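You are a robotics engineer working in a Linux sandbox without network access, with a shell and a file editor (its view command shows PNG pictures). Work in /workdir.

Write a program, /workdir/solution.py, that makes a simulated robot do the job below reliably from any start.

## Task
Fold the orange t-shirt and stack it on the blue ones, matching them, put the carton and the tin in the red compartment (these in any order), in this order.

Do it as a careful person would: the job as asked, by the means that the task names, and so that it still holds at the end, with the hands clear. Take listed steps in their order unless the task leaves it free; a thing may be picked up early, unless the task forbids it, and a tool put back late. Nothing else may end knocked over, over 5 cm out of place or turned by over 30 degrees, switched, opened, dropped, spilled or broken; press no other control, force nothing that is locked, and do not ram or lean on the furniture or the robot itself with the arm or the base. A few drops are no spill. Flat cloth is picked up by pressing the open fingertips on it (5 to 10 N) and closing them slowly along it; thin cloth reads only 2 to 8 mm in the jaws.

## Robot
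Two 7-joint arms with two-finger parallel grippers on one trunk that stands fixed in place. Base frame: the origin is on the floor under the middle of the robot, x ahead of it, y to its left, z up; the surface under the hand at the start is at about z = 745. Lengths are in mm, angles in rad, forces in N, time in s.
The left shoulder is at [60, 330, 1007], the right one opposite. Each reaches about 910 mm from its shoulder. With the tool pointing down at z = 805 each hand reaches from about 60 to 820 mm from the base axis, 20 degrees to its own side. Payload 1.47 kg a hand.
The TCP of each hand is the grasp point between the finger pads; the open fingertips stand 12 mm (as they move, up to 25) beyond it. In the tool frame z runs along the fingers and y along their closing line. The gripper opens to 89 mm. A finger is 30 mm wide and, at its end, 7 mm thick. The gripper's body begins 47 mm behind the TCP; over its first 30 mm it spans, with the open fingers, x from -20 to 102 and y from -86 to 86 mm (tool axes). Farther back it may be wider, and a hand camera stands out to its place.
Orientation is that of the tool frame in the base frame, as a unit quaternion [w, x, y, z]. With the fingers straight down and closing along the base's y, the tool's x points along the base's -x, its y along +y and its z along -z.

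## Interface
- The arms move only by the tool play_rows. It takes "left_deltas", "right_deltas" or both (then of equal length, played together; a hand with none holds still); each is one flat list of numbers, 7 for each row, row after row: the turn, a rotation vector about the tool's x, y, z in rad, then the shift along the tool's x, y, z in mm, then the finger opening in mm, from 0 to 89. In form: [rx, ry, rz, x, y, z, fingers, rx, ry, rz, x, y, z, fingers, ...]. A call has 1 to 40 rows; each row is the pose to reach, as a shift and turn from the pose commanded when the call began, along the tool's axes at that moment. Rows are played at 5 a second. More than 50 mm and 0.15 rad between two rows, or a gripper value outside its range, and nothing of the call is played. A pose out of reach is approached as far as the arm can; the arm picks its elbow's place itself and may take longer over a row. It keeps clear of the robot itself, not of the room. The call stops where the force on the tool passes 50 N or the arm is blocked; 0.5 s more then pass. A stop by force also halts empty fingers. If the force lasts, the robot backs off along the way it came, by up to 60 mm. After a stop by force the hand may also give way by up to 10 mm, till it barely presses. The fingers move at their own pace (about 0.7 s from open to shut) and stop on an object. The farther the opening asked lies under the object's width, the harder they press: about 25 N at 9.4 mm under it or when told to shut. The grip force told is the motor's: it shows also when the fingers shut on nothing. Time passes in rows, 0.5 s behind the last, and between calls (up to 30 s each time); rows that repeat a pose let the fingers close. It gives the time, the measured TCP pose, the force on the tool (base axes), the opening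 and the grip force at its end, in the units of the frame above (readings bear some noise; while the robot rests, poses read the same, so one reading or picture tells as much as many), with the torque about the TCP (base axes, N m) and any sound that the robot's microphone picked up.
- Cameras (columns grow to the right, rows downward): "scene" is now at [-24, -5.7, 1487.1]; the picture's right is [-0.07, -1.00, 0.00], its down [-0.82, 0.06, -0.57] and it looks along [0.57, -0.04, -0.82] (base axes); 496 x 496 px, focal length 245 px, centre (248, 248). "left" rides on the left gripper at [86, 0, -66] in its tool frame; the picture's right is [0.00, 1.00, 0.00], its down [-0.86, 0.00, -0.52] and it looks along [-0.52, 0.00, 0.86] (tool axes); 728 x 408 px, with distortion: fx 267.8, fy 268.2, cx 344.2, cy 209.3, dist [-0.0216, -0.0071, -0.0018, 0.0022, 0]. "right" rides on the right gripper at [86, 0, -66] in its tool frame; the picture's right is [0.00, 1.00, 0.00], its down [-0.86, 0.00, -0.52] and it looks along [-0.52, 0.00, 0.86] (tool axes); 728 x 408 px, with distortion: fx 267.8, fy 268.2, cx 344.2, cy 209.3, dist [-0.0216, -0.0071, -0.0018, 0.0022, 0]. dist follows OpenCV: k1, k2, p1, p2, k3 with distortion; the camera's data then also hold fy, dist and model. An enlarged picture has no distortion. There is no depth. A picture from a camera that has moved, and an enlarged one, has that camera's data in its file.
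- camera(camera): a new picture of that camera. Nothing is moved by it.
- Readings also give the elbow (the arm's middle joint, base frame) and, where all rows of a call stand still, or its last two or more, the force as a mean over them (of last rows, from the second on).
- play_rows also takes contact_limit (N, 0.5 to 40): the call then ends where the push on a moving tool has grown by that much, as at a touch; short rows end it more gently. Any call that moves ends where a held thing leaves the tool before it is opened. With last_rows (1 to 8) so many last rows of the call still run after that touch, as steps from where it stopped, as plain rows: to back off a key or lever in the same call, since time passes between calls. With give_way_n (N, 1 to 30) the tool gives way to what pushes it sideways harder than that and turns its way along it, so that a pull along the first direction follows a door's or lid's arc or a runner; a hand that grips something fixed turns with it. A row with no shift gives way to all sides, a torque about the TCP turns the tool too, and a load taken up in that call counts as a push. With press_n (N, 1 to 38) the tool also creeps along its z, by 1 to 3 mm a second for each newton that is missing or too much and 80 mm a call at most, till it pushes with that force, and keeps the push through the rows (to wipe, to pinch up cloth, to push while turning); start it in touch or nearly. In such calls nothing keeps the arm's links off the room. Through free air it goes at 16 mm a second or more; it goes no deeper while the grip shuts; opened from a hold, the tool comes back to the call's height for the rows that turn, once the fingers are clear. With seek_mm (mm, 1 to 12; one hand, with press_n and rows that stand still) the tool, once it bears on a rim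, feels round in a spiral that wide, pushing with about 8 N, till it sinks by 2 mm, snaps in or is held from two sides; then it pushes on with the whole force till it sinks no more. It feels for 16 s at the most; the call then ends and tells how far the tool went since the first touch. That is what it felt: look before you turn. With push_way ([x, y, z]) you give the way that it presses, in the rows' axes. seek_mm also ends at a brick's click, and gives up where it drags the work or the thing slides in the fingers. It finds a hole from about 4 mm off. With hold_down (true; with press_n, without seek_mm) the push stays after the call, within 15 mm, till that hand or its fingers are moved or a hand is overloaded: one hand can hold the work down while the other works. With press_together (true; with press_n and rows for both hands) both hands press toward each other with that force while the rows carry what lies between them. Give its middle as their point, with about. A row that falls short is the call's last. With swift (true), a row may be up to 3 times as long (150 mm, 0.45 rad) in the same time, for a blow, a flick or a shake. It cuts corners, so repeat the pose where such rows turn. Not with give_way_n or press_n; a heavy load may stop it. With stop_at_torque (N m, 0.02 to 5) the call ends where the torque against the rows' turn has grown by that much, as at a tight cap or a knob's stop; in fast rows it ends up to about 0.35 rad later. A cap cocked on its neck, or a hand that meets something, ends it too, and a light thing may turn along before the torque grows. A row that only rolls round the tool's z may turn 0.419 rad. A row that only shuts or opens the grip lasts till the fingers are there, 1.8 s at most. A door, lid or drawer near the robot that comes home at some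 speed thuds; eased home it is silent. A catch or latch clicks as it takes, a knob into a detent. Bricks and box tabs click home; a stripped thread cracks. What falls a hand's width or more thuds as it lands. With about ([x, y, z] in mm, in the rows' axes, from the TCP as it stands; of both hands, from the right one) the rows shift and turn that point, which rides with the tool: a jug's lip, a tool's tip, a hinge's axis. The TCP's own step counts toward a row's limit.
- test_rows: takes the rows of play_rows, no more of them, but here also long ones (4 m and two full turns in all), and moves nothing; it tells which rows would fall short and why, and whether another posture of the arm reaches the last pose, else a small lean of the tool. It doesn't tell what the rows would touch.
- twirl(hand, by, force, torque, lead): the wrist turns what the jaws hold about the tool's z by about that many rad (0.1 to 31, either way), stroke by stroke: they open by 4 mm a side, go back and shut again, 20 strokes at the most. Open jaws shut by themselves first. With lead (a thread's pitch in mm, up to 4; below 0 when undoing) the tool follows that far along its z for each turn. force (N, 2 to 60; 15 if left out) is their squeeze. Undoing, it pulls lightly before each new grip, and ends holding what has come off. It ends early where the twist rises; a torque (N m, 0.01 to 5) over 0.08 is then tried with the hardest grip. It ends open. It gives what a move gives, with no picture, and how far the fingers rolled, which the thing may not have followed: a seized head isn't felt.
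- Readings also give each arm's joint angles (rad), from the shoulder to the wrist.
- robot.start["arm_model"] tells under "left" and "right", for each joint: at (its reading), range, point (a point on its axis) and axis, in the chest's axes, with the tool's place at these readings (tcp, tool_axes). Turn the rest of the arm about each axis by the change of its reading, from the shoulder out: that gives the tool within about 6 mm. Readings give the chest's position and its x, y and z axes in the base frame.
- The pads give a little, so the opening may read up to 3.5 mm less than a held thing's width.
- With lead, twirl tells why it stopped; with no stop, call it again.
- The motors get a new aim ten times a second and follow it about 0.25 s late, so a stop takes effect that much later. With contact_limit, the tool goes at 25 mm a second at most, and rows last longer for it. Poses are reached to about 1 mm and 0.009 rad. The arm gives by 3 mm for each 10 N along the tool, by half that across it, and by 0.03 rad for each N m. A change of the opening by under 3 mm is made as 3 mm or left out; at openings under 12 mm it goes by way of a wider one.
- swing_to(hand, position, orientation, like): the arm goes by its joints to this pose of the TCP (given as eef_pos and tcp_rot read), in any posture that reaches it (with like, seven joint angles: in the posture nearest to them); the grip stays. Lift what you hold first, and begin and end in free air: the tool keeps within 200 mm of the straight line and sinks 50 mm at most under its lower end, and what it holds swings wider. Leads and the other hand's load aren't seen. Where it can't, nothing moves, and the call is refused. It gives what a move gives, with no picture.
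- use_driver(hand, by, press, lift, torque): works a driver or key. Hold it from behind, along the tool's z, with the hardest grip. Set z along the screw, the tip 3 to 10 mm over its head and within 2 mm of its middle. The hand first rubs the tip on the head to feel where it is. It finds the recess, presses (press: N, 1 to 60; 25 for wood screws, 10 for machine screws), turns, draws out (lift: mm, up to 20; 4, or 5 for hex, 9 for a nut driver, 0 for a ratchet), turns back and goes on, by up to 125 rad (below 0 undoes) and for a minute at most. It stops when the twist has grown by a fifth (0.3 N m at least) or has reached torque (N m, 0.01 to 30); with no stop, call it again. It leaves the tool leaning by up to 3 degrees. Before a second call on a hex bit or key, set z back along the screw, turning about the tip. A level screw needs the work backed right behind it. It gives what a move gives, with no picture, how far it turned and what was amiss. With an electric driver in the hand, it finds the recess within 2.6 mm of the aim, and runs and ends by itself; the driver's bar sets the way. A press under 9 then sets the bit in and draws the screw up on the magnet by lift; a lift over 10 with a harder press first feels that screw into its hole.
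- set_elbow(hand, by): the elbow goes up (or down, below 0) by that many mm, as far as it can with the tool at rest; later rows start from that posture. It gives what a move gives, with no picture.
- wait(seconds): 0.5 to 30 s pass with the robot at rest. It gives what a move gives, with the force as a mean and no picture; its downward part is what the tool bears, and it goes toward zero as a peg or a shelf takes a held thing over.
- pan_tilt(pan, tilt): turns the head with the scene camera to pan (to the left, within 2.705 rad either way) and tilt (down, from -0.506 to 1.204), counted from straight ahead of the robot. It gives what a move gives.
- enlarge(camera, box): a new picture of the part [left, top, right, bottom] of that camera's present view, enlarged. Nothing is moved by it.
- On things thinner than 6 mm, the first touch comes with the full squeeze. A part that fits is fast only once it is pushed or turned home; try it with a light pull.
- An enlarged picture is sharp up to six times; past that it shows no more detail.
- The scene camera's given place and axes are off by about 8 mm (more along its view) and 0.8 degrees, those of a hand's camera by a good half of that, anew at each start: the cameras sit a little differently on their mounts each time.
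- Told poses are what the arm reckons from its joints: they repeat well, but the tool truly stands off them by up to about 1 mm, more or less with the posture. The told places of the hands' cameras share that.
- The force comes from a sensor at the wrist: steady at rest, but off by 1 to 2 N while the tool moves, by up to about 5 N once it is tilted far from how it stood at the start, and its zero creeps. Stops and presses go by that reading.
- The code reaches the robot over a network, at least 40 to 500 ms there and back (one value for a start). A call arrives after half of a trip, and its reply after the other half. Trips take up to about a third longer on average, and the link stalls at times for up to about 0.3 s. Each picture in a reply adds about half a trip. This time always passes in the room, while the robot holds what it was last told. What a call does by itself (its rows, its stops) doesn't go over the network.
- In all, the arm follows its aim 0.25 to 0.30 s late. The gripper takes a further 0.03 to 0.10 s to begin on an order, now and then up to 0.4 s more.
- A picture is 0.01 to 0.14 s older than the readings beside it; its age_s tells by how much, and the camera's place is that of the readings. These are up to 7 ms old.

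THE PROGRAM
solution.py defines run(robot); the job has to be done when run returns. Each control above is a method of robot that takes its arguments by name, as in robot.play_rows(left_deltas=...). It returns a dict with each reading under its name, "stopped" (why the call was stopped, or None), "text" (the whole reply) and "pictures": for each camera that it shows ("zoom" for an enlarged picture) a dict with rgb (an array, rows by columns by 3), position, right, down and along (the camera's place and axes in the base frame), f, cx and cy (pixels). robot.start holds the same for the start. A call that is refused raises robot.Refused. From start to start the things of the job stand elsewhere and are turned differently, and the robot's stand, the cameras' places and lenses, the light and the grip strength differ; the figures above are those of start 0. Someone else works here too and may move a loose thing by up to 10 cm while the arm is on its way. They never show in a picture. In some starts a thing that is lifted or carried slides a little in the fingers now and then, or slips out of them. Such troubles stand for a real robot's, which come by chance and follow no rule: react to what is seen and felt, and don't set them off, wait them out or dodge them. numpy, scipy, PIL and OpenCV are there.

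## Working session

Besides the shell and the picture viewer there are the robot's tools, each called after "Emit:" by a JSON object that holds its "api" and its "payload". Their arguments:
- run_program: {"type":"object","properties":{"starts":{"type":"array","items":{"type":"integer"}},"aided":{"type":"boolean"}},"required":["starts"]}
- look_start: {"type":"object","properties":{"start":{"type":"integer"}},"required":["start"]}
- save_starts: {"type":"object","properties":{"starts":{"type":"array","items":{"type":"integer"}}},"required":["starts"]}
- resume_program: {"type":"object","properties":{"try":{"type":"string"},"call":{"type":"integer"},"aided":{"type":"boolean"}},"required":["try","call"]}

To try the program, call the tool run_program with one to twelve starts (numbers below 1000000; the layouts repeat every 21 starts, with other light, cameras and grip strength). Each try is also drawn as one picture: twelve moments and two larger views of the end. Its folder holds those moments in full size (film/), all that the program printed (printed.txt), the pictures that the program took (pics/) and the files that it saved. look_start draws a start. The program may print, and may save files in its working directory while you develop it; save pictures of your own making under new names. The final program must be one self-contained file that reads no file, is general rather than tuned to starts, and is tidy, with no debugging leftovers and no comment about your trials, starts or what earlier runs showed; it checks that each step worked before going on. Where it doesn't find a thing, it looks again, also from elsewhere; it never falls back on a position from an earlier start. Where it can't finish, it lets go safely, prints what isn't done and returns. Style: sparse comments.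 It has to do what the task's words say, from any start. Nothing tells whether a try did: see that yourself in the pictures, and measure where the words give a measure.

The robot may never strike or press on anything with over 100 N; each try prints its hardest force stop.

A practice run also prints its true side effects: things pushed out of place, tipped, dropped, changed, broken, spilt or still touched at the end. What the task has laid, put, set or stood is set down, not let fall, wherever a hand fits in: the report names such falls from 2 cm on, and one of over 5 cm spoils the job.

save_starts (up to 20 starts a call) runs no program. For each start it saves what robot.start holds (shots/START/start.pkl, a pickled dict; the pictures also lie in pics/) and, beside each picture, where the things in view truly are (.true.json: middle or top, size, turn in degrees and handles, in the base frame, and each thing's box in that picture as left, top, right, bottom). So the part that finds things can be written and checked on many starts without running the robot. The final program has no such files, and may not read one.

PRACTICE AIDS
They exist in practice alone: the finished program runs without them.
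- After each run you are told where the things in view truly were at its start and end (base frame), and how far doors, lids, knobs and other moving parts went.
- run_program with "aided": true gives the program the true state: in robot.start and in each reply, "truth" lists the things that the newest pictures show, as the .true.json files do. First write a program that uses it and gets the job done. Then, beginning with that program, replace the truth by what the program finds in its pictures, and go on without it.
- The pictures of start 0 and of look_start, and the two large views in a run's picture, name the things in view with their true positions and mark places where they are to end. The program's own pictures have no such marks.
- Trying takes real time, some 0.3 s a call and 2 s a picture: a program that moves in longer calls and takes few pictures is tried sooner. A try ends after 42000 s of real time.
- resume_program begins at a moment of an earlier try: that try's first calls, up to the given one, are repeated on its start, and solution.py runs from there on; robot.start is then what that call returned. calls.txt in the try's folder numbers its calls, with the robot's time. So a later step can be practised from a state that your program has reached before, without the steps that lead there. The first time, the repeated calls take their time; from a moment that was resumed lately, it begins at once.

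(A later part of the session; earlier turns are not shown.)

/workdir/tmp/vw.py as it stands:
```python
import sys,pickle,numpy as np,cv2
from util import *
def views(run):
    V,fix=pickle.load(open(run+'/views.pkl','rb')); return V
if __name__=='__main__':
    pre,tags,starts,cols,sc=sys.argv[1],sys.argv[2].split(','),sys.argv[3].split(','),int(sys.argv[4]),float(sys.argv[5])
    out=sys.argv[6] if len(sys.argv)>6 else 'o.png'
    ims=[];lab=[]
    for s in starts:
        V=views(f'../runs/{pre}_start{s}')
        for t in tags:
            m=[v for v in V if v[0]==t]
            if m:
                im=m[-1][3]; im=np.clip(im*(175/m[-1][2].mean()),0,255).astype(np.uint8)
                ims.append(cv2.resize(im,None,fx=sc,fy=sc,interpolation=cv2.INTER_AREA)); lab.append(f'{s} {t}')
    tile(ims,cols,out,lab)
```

View /workdir/tmp/o1.png

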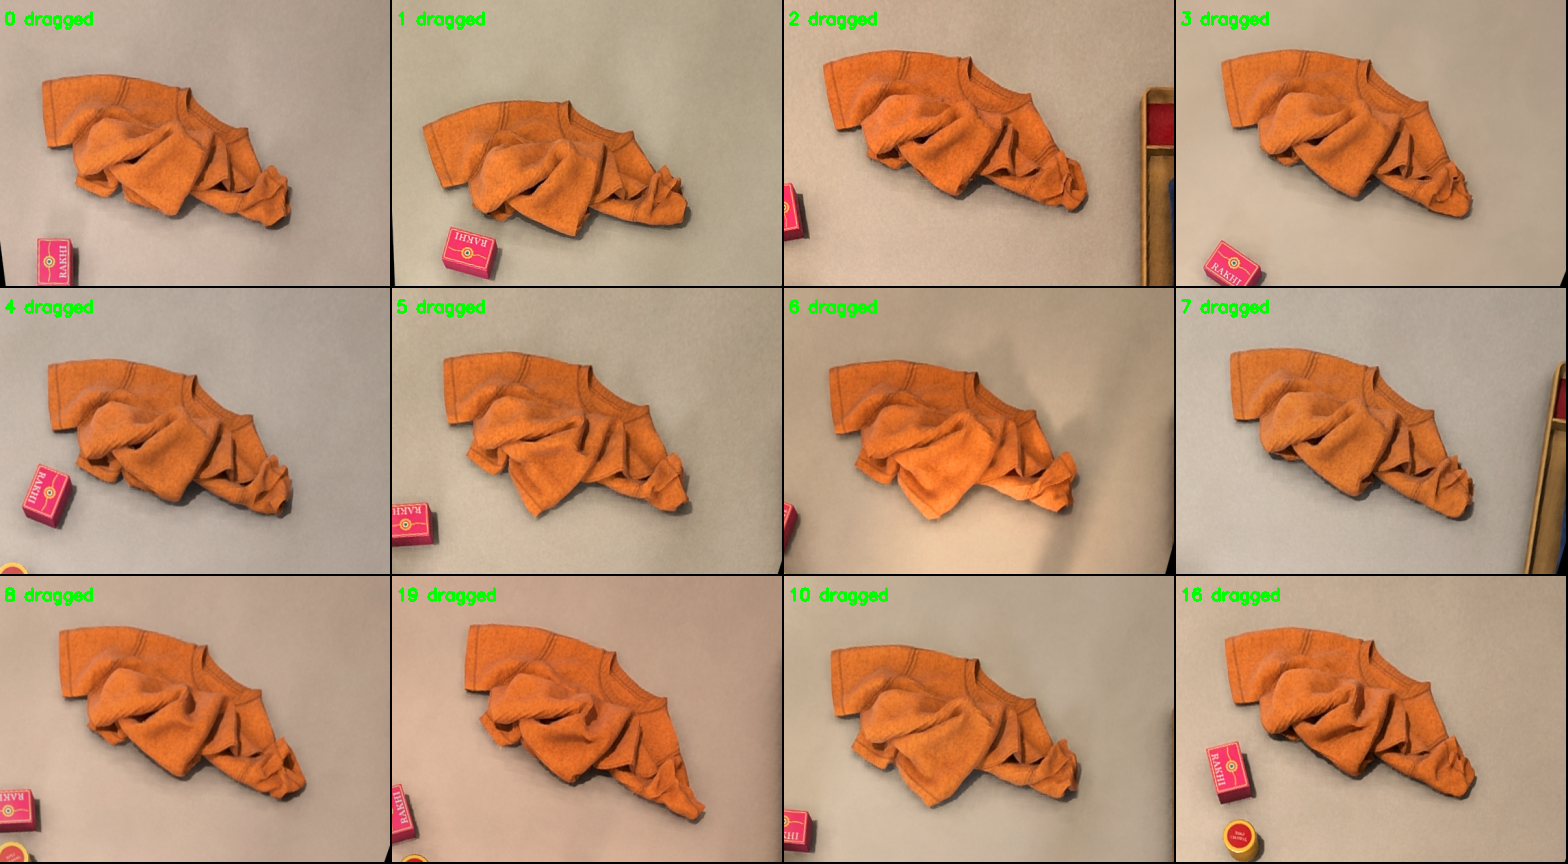

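View /workdir/tmp/o2.png

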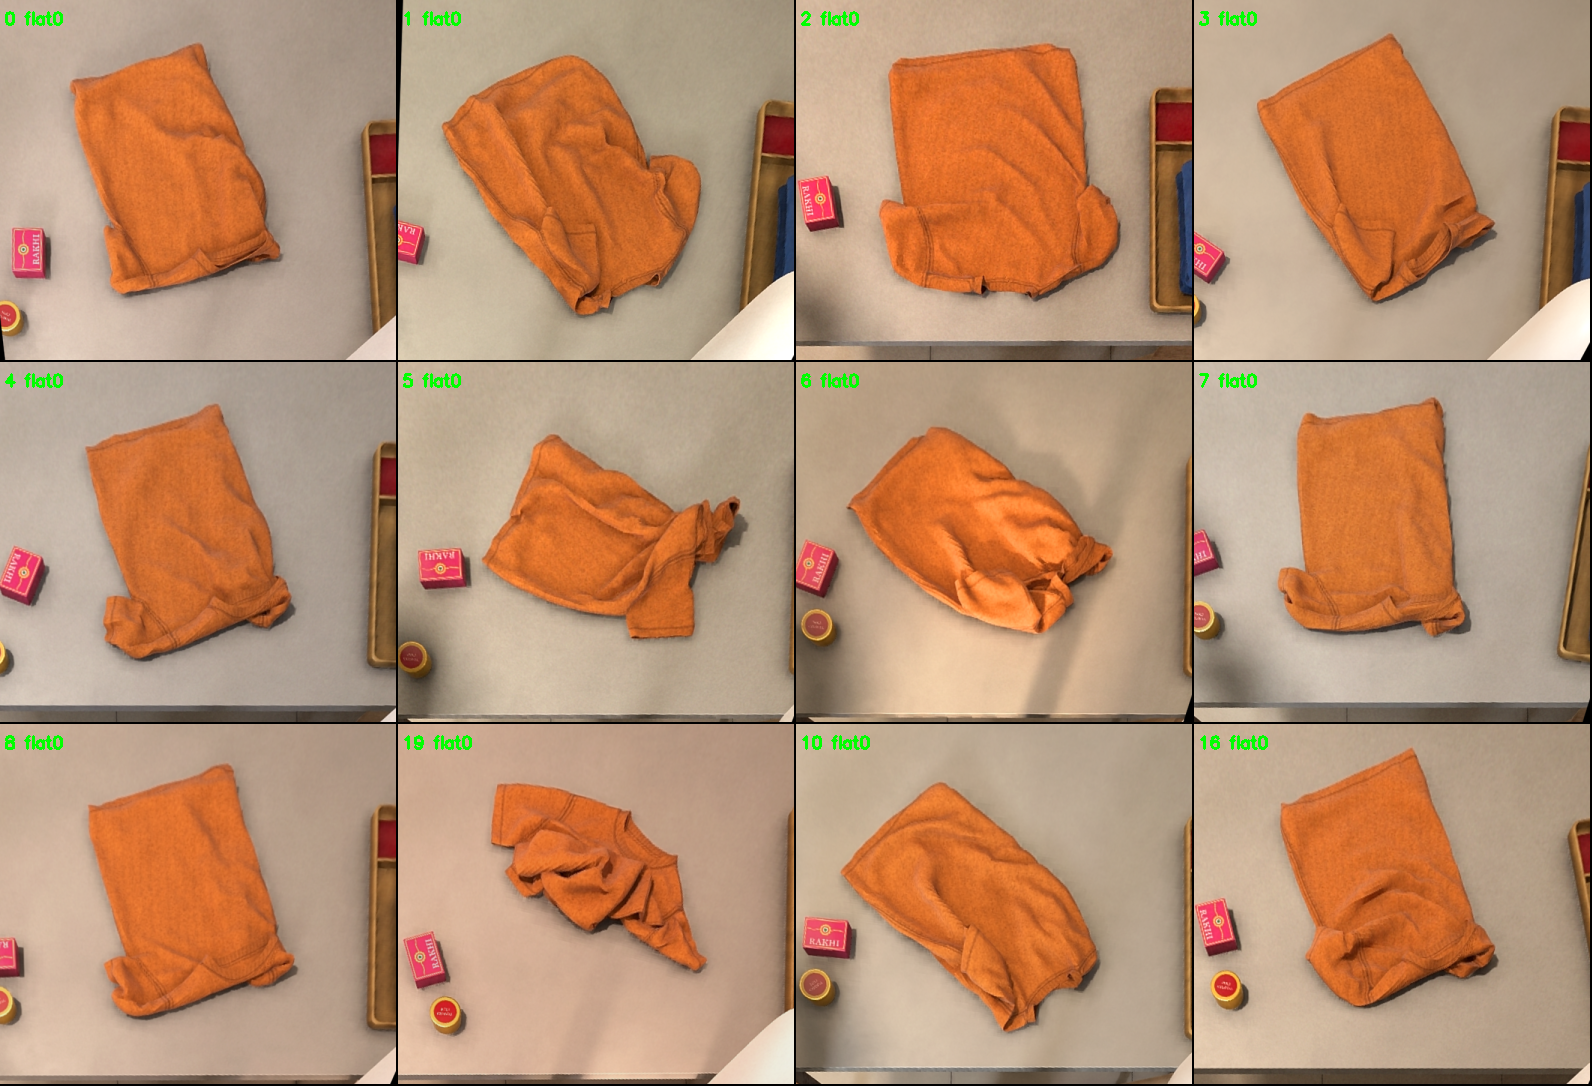

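View /workdir/tmp/o.png

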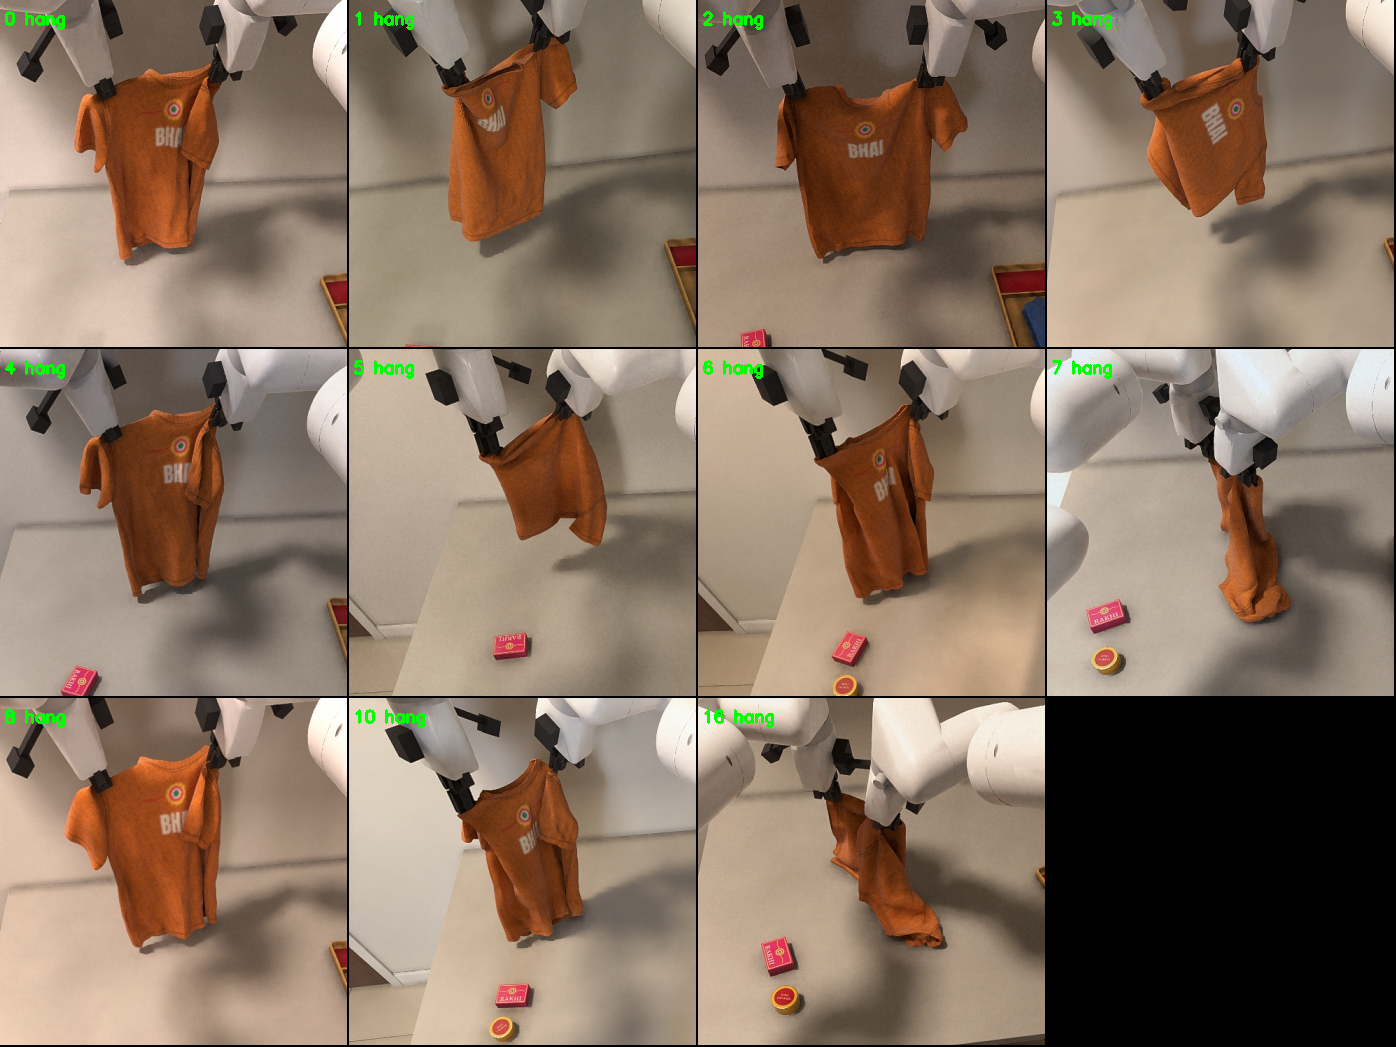

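```bash
cd /workdir/tmp; python vw.py 009 flat0,sleeve1,side1,sleeve-1,side-1,half 2,0,8 6 0.45 o1.png; python vw.py 009 flat0,flat1,side1,side-1,half 1,10,6 5 0.45 o2.png; cut -c1-210 ../runs/009_start2/notes.txt | head -90
```

```text
variant 2 {'holds': 1, 'gap': 24, 'margin': 6, 'lean': 0.5, 'both': False, 'collar_over': True, 'tmargin': 8, 'tgap': 52, 'arc': 0.72, 'slack': 4}
1 swing calibrate/swing  t 4.0 real 6 ('l', [408, 100, 913], [-0.2, 0.5, -0.1], 88.7) ('r', [387, -63, 1060], [-0.1, 0.1, -0.2], 88.7)   
2 swing calibrate/swing  t 8.1 real 12 ('l', [408, 100, 913], [0.0, 0.3, 0.0], 88.7) ('r', [409, -180, 914], [0.1, 0.0, -0.3], 88.7)   
3 play_ calibrate  t 10.2 real 17 ('l', [409, 100, 854], [-0.1, 0.0, -0.1], 0.0) ('r', [409, -180, 853], [0.1, 0.3, -0.1], 0.0)   
4 enlar calibrate/enlarge  t 10.2 real 21 ('l', [409, 100, 854], [-0.1, 0.0, -0.1], 0.0) ('r', [409, -180, 853], [0.1, 0.3, -0.1], 0.0)   
5 play_ calibrate  t 12.1 real 26 ('l', [409, 100, 978], [-0.4, 0.5, -0.2], 0.0) ('r', [409, -180, 979], [0.6, 0.5, 0.0], 0.0)   
6 swing calibrate/swing  t 14.4 real 33 ('l', [624, 50, 980], [-0.1, 0.6, 0.1], 0.0) ('r', [409, -180, 979], [0.1, 0.6, -0.1], 0.0)   
7 swing calibrate/swing  t 16.2 real 37 ('l', [624, 50, 980], [0.1, 0.2, -0.4], 0.0) ('r', [624, -230, 979], [0.3, 0.0, -0.1], 0.0)   
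8 play_ calibrate  t 18.2 real 42 ('l', [624, 50, 920], [-0.1, 0.4, 0.3], 0.0) ('r', [624, -230, 919], [0.1, 0.1, 0.0], 0.0)   
9 enlar calibrate/enlarge  t 18.2 real 43 ('l', [624, 50, 920], [-0.1, 0.4, 0.3], 0.0) ('r', [624, -230, 919], [0.1, 0.1, 0.0], 0.0)   
10 play_ calibrate  t 20.1 real 48 ('l', [623, 50, 980], [0.2, 0.4, -0.1], 0.0) ('r', [624, -230, 980], [0.2, -0.1, -0.1], 0.0)   
11 swing calibrate/swing  t 21.9 real 56 ('l', [449, -60, 913], [-0.2, 0.5, 0.0], 0.0) ('r', [624, -230, 980], [0.2, -0.1, -0.3], 0.0)   
12 swing calibrate/swing  t 24.5 real 66 ('l', [449, -60, 914], [-0.1, 0.1, -0.2], 0.0) ('r', [450, -340, 914], [0.1, 0.0, -0.2], 0.0)   
13 play_ calibrate  t 26.6 real 71 ('l', [449, -60, 853], [0.2, 0.2, 0.1], 0.0) ('r', [449, -340, 853], [0.2, 0.2, -0.2], 0.0)   
14 enlar calibrate/enlarge  t 26.6 real 72 ('l', [449, -60, 853], [0.2, 0.2, 0.1], 0.0) ('r', [449, -340, 853], [0.2, 0.2, -0.2], 0.0)   
15 play_ calibrate  t 28.4 real 78 ('l', [448, -60, 978], [0.3, 0.6, -0.8], 0.0) ('r', [449, -340, 979], [0.0, 0.0, -0.5], 0.0)   
16 swing calibrate/swing  t 29.9 real 83 ('l', [449, -60, 979], [0.3, 0.2, -0.2], 0.0) ('r', [565, -139, 979], [0.3, 0.5, -0.8], 0.0)   
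17 swing calibrate/swing  t 31.4 real 86 ('l', [564, 140, 980], [0.2, -0.1, 0.3], 0.0) ('r', [564, -140, 979], [0.0, 0.1, -0.4], 0.0)   
18 play_ calibrate  t 33.4 real 92 ('l', [564, 141, 920], [-0.1, 0.1, -0.5], 0.0) ('r', [565, -140, 920], [0.0, 0.0, 0.0], 0.0)   
19 enlar calibrate/enlarge  t 33.4 real 93 ('l', [564, 141, 920], [-0.1, 0.1, -0.5], 0.0) ('r', [565, -140, 920], [0.0, 0.0, 0.0], 0.0)   
20 play_ calibrate  t 35.1 real 98 ('l', [563, 140, 979], [0.5, 0.5, -0.5], 0.0) ('r', [564, -140, 980], [-0.3, 0.5, -0.7], 0.0)   
21 swing survey/look/park/swing  t 37.0 real 105 ('l', [540, 561, 1009], [-0.2, 0.3, -0.2], 0.0) ('r', [564, -139, 980], [0.0, 0.1, 0.1], 0.0)   
22 swing survey/look/park/swing  t 39.0 real 112 ('l', [540, 560, 1010], [0.0, 0.1, -0.2], 0.0) ('r', [540, -500, 1010], [0.1, 0.1, -0.4], 0.0)   
23 enlar survey/look/enlarge  t 39.0 real 114 ('l', [540, 560, 1010], [0.0, 0.1, -0.2], 0.0) ('r', [540, -500, 1010], [0.1, 0.1, -0.4], 0.0)   
24 enlar survey/look/enlarge tray t 39.0 real 116 ('l', [540, 560, 1010], [0.0, 0.1, -0.2], 0.0) ('r', [540, -500, 1010], [0.1, 0.1, -0.4], 0.0)   
25 swing see_shirt/look/park/swing  t 41.1 real 119 ('l', [540, 560, 1010], [-0.1, 0.0, -0.2], 0.0) ('r', [541, -485, 1010], [0.0, 0.2, -0.1], 0.0)   
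26 enlar see_shirt/look/enlarge heap t 41.1 real 121 ('l', [540, 560, 1010], [-0.1, 0.0, -0.2], 0.0) ('r', [541, -485, 1010], [0.0, 0.2, -0.1], 0.0)   
27 enlar choose_site/small_things/look/enlarge small t 41.1 real 124 ('l', [540, 560, 1010], [-0.1, 0.0, -0.2], 0.0) ('r', [541, -485, 1010], [0.0, 0.2, -0.1], 0.0)   
28 swing drag_out/pinch/swing  t 44.5 real 133 ('l', [792, 241, 940], [0.0, 0.3, 0.0], 0.0) ('r', [541, -485, 1010], [0.1, 0.1, -0.2], 0.0)   
29 play_ drag_out/pinch  t 46.5 real 159 ('l', [793, 241, 785], [0.1, 0.0, -0.1], 36.0) ('r', [541, -485, 1010], [0.1, -0.1, -0.4], 0.0)   
30 play_ drag_out/pinch  t 49.0 real 223 ('l', [790, 256, 773], [0.0, -1.3, 5.7], 3.2) ('r', [541, -485, 1010], [-0.1, 0.1, -0.6], 0.0)   
31 play_ drag_out  t 53.2 real 350 ('l', [490, -180, 785], [0.3, 0.2, 0.2], 2.9) ('r', [541, -485, 1010], [-0.1, -0.1, -0.1], 0.0)   
32 play_ drag_out/let_go  t 55.6 real 394 ('l', [491, -180, 933], [0.4, 0.1, -1.0], 36.0) ('r', [541, -485, 1010], [0.2, -0.1, -0.2], 0.0)   
33 swing see_shirt/look/park/swing  t 58.6 real 404 ('l', [539, 560, 1010], [0.3, 0.2, 0.1], 36.0) ('r', [541, -484, 1010], [0.0, 0.0, 0.0], 0.0)   
34 enlar see_shirt/look/enlarge dragged t 58.6 real 406 ('l', [539, 560, 1010], [0.3, 0.2, 0.1], 36.0) ('r', [541, -484, 1010], [0.0, 0.0, 0.0], 0.0)   
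35 swing lay_by_shoulders/pinch/swing  t 62.4 real 416 ('l', [700, 54, 940], [0.3, -0.1, 0.2], 36.0) ('r', [541, -485, 1010], [-0.3, 0.1, -0.2], 0.0)   
36 swing lay_by_shoulders/pinch/swing  t 67.7 real 434 ('l', [700, 54, 940], [0.1, 0.1, 0.1], 36.0) ('r', [569, -152, 940], [0.0, -0.1, -0.1], 0.0)   
37 play_ lay_by_shoulders/pinch  t 69.8 real 458 ('l', [702, 54, 777], [0.1, -0.1, -0.1], 24.1) ('r', [568, -151, 777], [0.0, -0.2, -0.1], 24.1)   
38 play_ lay_by_shoulders/pinch  t 72.3 real 535 ('l', [693, 56, 771], [1.8, -0.7, 6.2], 2.3) ('r', [564, -144, 772], [1.5, -1.6, 6.5], 2.3)   
39 play_ lay_by_shoulders  t 76.7 real 679 ('l', [733, 104, 1161], [0.0, 0.1, -0.4], 2.3) ('r', [755, -132, 1159], [0.1, 0.1, -0.9], 2.3)   
40 enlar lay_by_shoulders/note/enlarge hang t 76.7 real 689 ('l', [733, 104, 1161], [0.0, 0.1, -0.4], 2.3) ('r', [755, -132, 1159], [0.1, 0.1, -0.9], 2.3)   
41 play_ lay_by_shoulders  t 81.4 real 814 ('l', [346, 63, 780], [0.1, 0.1, 0.2], 2.0) ('r', [368, -170, 779], [0.5, -0.2, 0.3], 2.3)   
42 play_ lay_by_shoulders/let_go  t 84.3 real 883 ('l', [332, 61, 938], [0.2, -0.2, -0.1], 24.1) ('r', [355, -171, 937], [0.2, 0.1, -0.7], 24.4)   
43 swing see_shirt/look/park/swing  t 88.8 real 908 ('l', [540, 561, 1010], [0.4, 0.2, 0.0], 24.1) ('r', [355, -171, 936], [0.0, 0.2, -0.3], 24.4)   
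44 swing see_shirt/look/park/swing  t 92.5 real 917 ('l', [540, 560, 1010], [0.3, 0.0, 0.1], 24.1) ('r', [540, -485, 1010], [0.2, 0.1, -0.2], 24.4)   
45 enlar see_shirt/look/enlarge flat0 t 92.5 real 919 ('l', [540, 560, 1010], [0.3, 0.0, 0.1], 24.1) ('r', [540, -485, 1010], [0.2, 0.1, -0.2], 24.4)   
46 swing fold_side/turn_over/pinch/swing  t 95.5 real 928 ('l', [540, 560, 1010], [0.1, -0.2, -0.1], 24.1) ('r', [360, 96, 940], [-0.2, -0.2, -0.5], 24.4)   
47 play_ fold_side/turn_over/pinch  t 97.5 real 940 ('l', [540, 560, 1010], [0.1, -0.2, 0.1], 24.1) ('r', [360, 95, 778], [-0.3, 0.4, -0.1], 24.4)   
48 play_ fold_side/turn_over/pinch  t 99.9 real 995 ('l', [540, 560, 1010], [0.1, -0.1, 0.0], 24.1) ('r', [368, 89, 772], [-1.5, 1.4, 6.9], 2.3)   
49 play_ fold_side/turn_over  t 103.9 real 1101 ('l', [540, 560, 1010], [0.4, -0.2, 0.4], 24.1) ('r', [486, -152, 780], [0.0, 0.2, 0.1], 2.3)   
50 play_ fold_side/turn_over/let_go  t 107.6 real 1153 ('l', [540, 560, 1010], [0.2, 0.0, -0.1], 24.1) ('r', [503, -173, 933], [0.3, 0.2, 0.1], 24.4)   
51 swing fold_side/see_shirt/look/park/swing  t 109.4 real 1156 ('l', [540, 560, 1010], [0.2, 0.1, -0.1], 24.1) ('r', [540, -485, 1009], [-0.1, 0.3, -0.1], 24.4)   
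52 enlar fold_side/see_shirt/look/enlarge sleeve1 t 109.4 real 1158 ('l', [540, 560, 1010], [0.2, 0.1, -0.1], 24.1) ('r', [540, -485, 1009], [-0.1, 0.3, -0.1], 24.4)   
53 swing fold_side/turn_over/pinch/swing  t 112.2 real 1167 ('l', [690, 115, 940], [0.1, 0.4, -0.5], 24.1) ('r', [540, -485, 1009], [0.0, 0.1, -0.3], 24.4)   
54 play_ fold_side/turn_over/pinch  t 114.3 real 1185 ('l', [690, 115, 778], [0.0, 0.5, 0.0], 24.1) ('r', [540, -485, 1009], [-0.4, -0.1, -0.1], 24.4)   
55 play_ fold_side/turn_over/pinch  t 116.7 real 1264 ('l', [697, 105, 772], [-1.2, 1.8, 8.0], 6.1) ('r', [540, -484, 1010], [-0.4, 0.1, 0.0], 24.4)   
56 play_ fold_side/turn_over  t 119.2 real 1347 ('l', [713, 45, 777], [-0.5, 0.6, 4.6], 2.3) ('r', [540, -484, 1010], [0.0, 0.0, -0.1], 24.4)   
57 play_ fold_side/turn_over/let_go  t 122.0 real 1398 ('l', [701, 29, 933], [0.3, 0.0, -0.2], 24.4) ('r', [540, -484, 1010], [0.1, 0.1, -0.1], 24.4)   
58 swing see_shirt/look/park/swing  t 124.7 real 1405 ('l', [539, 560, 1011], [0.1, -0.5, 0.2], 24.4) ('r', [540, -484, 1010], [0.1, 0.4, 0.1], 24.4)   
59 enlar see_shirt/look/enlarge side1 t 124.7 real 1407 ('l', [539, 560, 1011], [0.1, -0.5, 0.2], 24.4) ('r', [540, -484, 1010], [0.1, 0.4, 0.1], 24.4)   
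60 swing fold_side/turn_over/pinch/swing  t 127.7 real 1413 ('l', [540, 560, 1010], [0.2, 0.0, 0.1], 24.4) ('r', [542, -175, 941], [0.2, 0.4, 0.0], 24.4)   
61 play_ fold_side/turn_over/pinch  t 130.5 real 1441 ('l', [540, 560, 1010], [0.2, -0.3, -0.1], 24.4) ('r', [542, -174, 777], [0.2, -0.3, 0.1], 24.4)   
62 play_ fold_side/turn_over/pinch  t 132.9 real 1497 ('l', [540, 560, 1010], [0.3, -0.1, -0.1], 24.4) ('r', [541, -163, 772], [0.8, -2.0, 7.7], 3.5)   
63 play_ fold_side/turn_over  t 135.4 real 1563 ('l', [540, 560, 1010], [0.1, -0.1, -0.4], 24.4) ('r', [506, -138, 779], [0.0, 0.6, -0.3], 3.2)   
64 play_ fold_side/turn_over/let_go  t 138.0 real 1615 ('l', [540, 560, 1010], [0.0, 0.0, -0.2], 24.4) ('r', [498, -112, 933], [0.2, 0.3, -0.4], 24.4)   
65 swing fold_side/see_shirt/look/park/swing  t 140.2 real 1620 ('l', [540, 560, 1010], [0.2, 0.1, 0.0], 24.4) ('r', [540, -485, 1010], [0.0, 0.7, -0.3], 24.4)   
66 enlar fold_side/see_shirt/look/enlarge sleeve-1 t 140.2 real 1622 ('l', [540, 560, 1010], [0.2, 0.1, 0.0], 24.4) ('r', [540, -485, 1010], [0.0, 0.7, -0.3], 24.4)   
67 swing fold_side/turn_over/pinch/swing  t 142.8 real 1627 ('l', [540, 560, 1010], [0.2, -0.2, -0.3], 24.4) ('r', [702, -147, 940], [0.1, 0.0, 0.0], 24.4)   
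68 play_ fold_side/turn_over/pinch  t 144.9 real 1638 ('l', [540, 560, 1010], [0.3, -0.3, 0.2], 24.4) ('r', [703, -148, 777], [0.4, 0.6, -0.2], 24.4)   
69 play_ fold_side/turn_over/pinch  t 147.3 real 1682 ('l', [540, 560, 1010], [0.4, -0.2, 0.0], 24.4) ('r', [700, -138, 772], [0.7, -1.4, 6.6], 2.3)   
70 play_ fold_side/turn_over  t 149.9 real 1740 ('l', [540, 560, 1010], [0.3, 0.0, 0.0], 24.4) ('r', [662, -65, 774], [0.2, 0.2, 0.0], 2.3)   
71 play_ fold_side/turn_over/let_go  t 152.5 real 1786 ('l', [540, 560, 1010], [0.4, 0.0, -0.2], 24.4) ('r', [651, -38, 930], [0.0, 0.1, -0.6], 24.4)   
72 swing see_shirt/look/park/swing  t 154.9 real 1791 ('l', [540, 560, 1010], [0.0, 0.1, -0.2], 24.4) ('r', [540, -485, 1010], [0.1, 0.3, -0.3], 24.4)   
73 enlar see_shirt/look/enlarge side-1 t 154.9 real 1793 ('l', [540, 560, 1010], [0.0, 0.1, -0.2], 24.4) ('r', [540, -485, 1010], [0.1, 0.3, -0.3], 24.4)   
74 swing fold_half/turn_over/pinch/swing  t 158.1 real 1799 ('l', [332, -100, 940], [0.4, 0.1, -0.3], 24.4) ('r', [540, -485, 1010], [0.3, 0.0, -0.1], 24.4)   
REFUSED swing_to it found no way there; nothing moved
75 play_ fold_half/turn_over/pinch/swing  t 160.9 real 1805 ('l', [332, -94, 933], [-2.8, 9.2, -6.6], 24.4) ('r', [401, -226, 943], [2.4, -8.8, 6.2], 24.4)   
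76 play_ fold_half/turn_over/pinch  t 162.8 real 1822 ('l', [331, -93, 776], [-1.0, 7.2, -7.1], 24.4) ('r', [401, -224, 786], [1.7, -7.1, 7.1], 24.4)   
77 play_ fold_half/turn_over/pinch  t 165.2 real 1893 ('l', [343, -92, 772], [-3.7, 9.3, 6.9], 0.0) ('r', [412, -221, 784], [1.0, -9.2, 5.5], 1.7)   
78 play_ fold_half/turn_over/let_go  t 168.1 real 1942 ('l', [343, -90, 929], [1.9, 5.4, -10.6], 26.1) ('r', [410, -216, 942], [-1.2, -4.6, 9.8], 25.5)   
79 swing see_shirt/look/park/swing  t 170.7 real 1948 ('l', [540, 560, 1010], [0.2, 0.0, 0.4], 26.1) ('r', [410, -215, 938], [0.1, 0.4, -0.3], 25.5)   
80 swing see_shirt/look/park/swing  t 173.7 real 1955 ('l', [540, 560, 1010], [0.1, 0.1, 0.1], 26.1) ('r', [540, -485, 1009], [0.5, 0.3, -0.3], 25.5)   
81 enlar see_shirt/look/enlarge half t 173.7 real 1956 ('l', [540, 560, 1010], [0.1, 0.1, 0.1], 26.1) ('r', [540, -485, 1009], [0.5, 0.3, -0.3], 25.5)   
82 swing see_pile/look_down/swing  t 176.2 real 1962 ('l', [540, 560, 1010], [0.2, 0.0, 0.0], 26.1) ('r', [363, -425, 1139], [0.1, 0.4, -0.5], 25.5)   
83 play_ see_pile/look_down  t 178.3 real 1968 ('l', [540, 560, 1010], [0.3, 0.1, 0.0], 26.1) ('r', [364, -425, 1139], [0.3, 0.5, -0.4], 88.4)   
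84 enlar see_pile/look_down/glance/enlarge pile t 178.3 real 1970 ('l', [540, 560, 1010], [0.3, 0.1, 0.0], 26.1) ('r', [364, -425, 1139], [0.3, 0.5, -0.4], 88.4)   
85 swing stack/pinch/swing  t 181.0 real 1975 ('l', [540, 560, 1010], [0.1, 0.3, 0.1], 26.1) ('r', [356, -161, 940], [0.4, 0.1, 0.0], 88.4)   
86 play_ stack/pinch  t 182.8 real 1980 ('l', [540, 560, 1010], [0.1, 0.2, 0.0], 26.1) ('r', [356, -161, 792], [0.1, 0.2, -0.5], 51.6)   
87 play_ stack/pinch  t 185.9 real 2021 ('l', [540, 560, 1010], [0.1, 0.4, 0.0], 26.1) ('r', [381, -150, 772], [-2.3, -0.6, 8.4], 4.3)   
88 play_ stack  t 191.1 real 2134 ('l', [540, 560, 1010], [-0.1, 0.4, -0.2], 26.1) ('r', [548, -432, 1054], [0.0, 0.4, -0.8], 4.1)   
```

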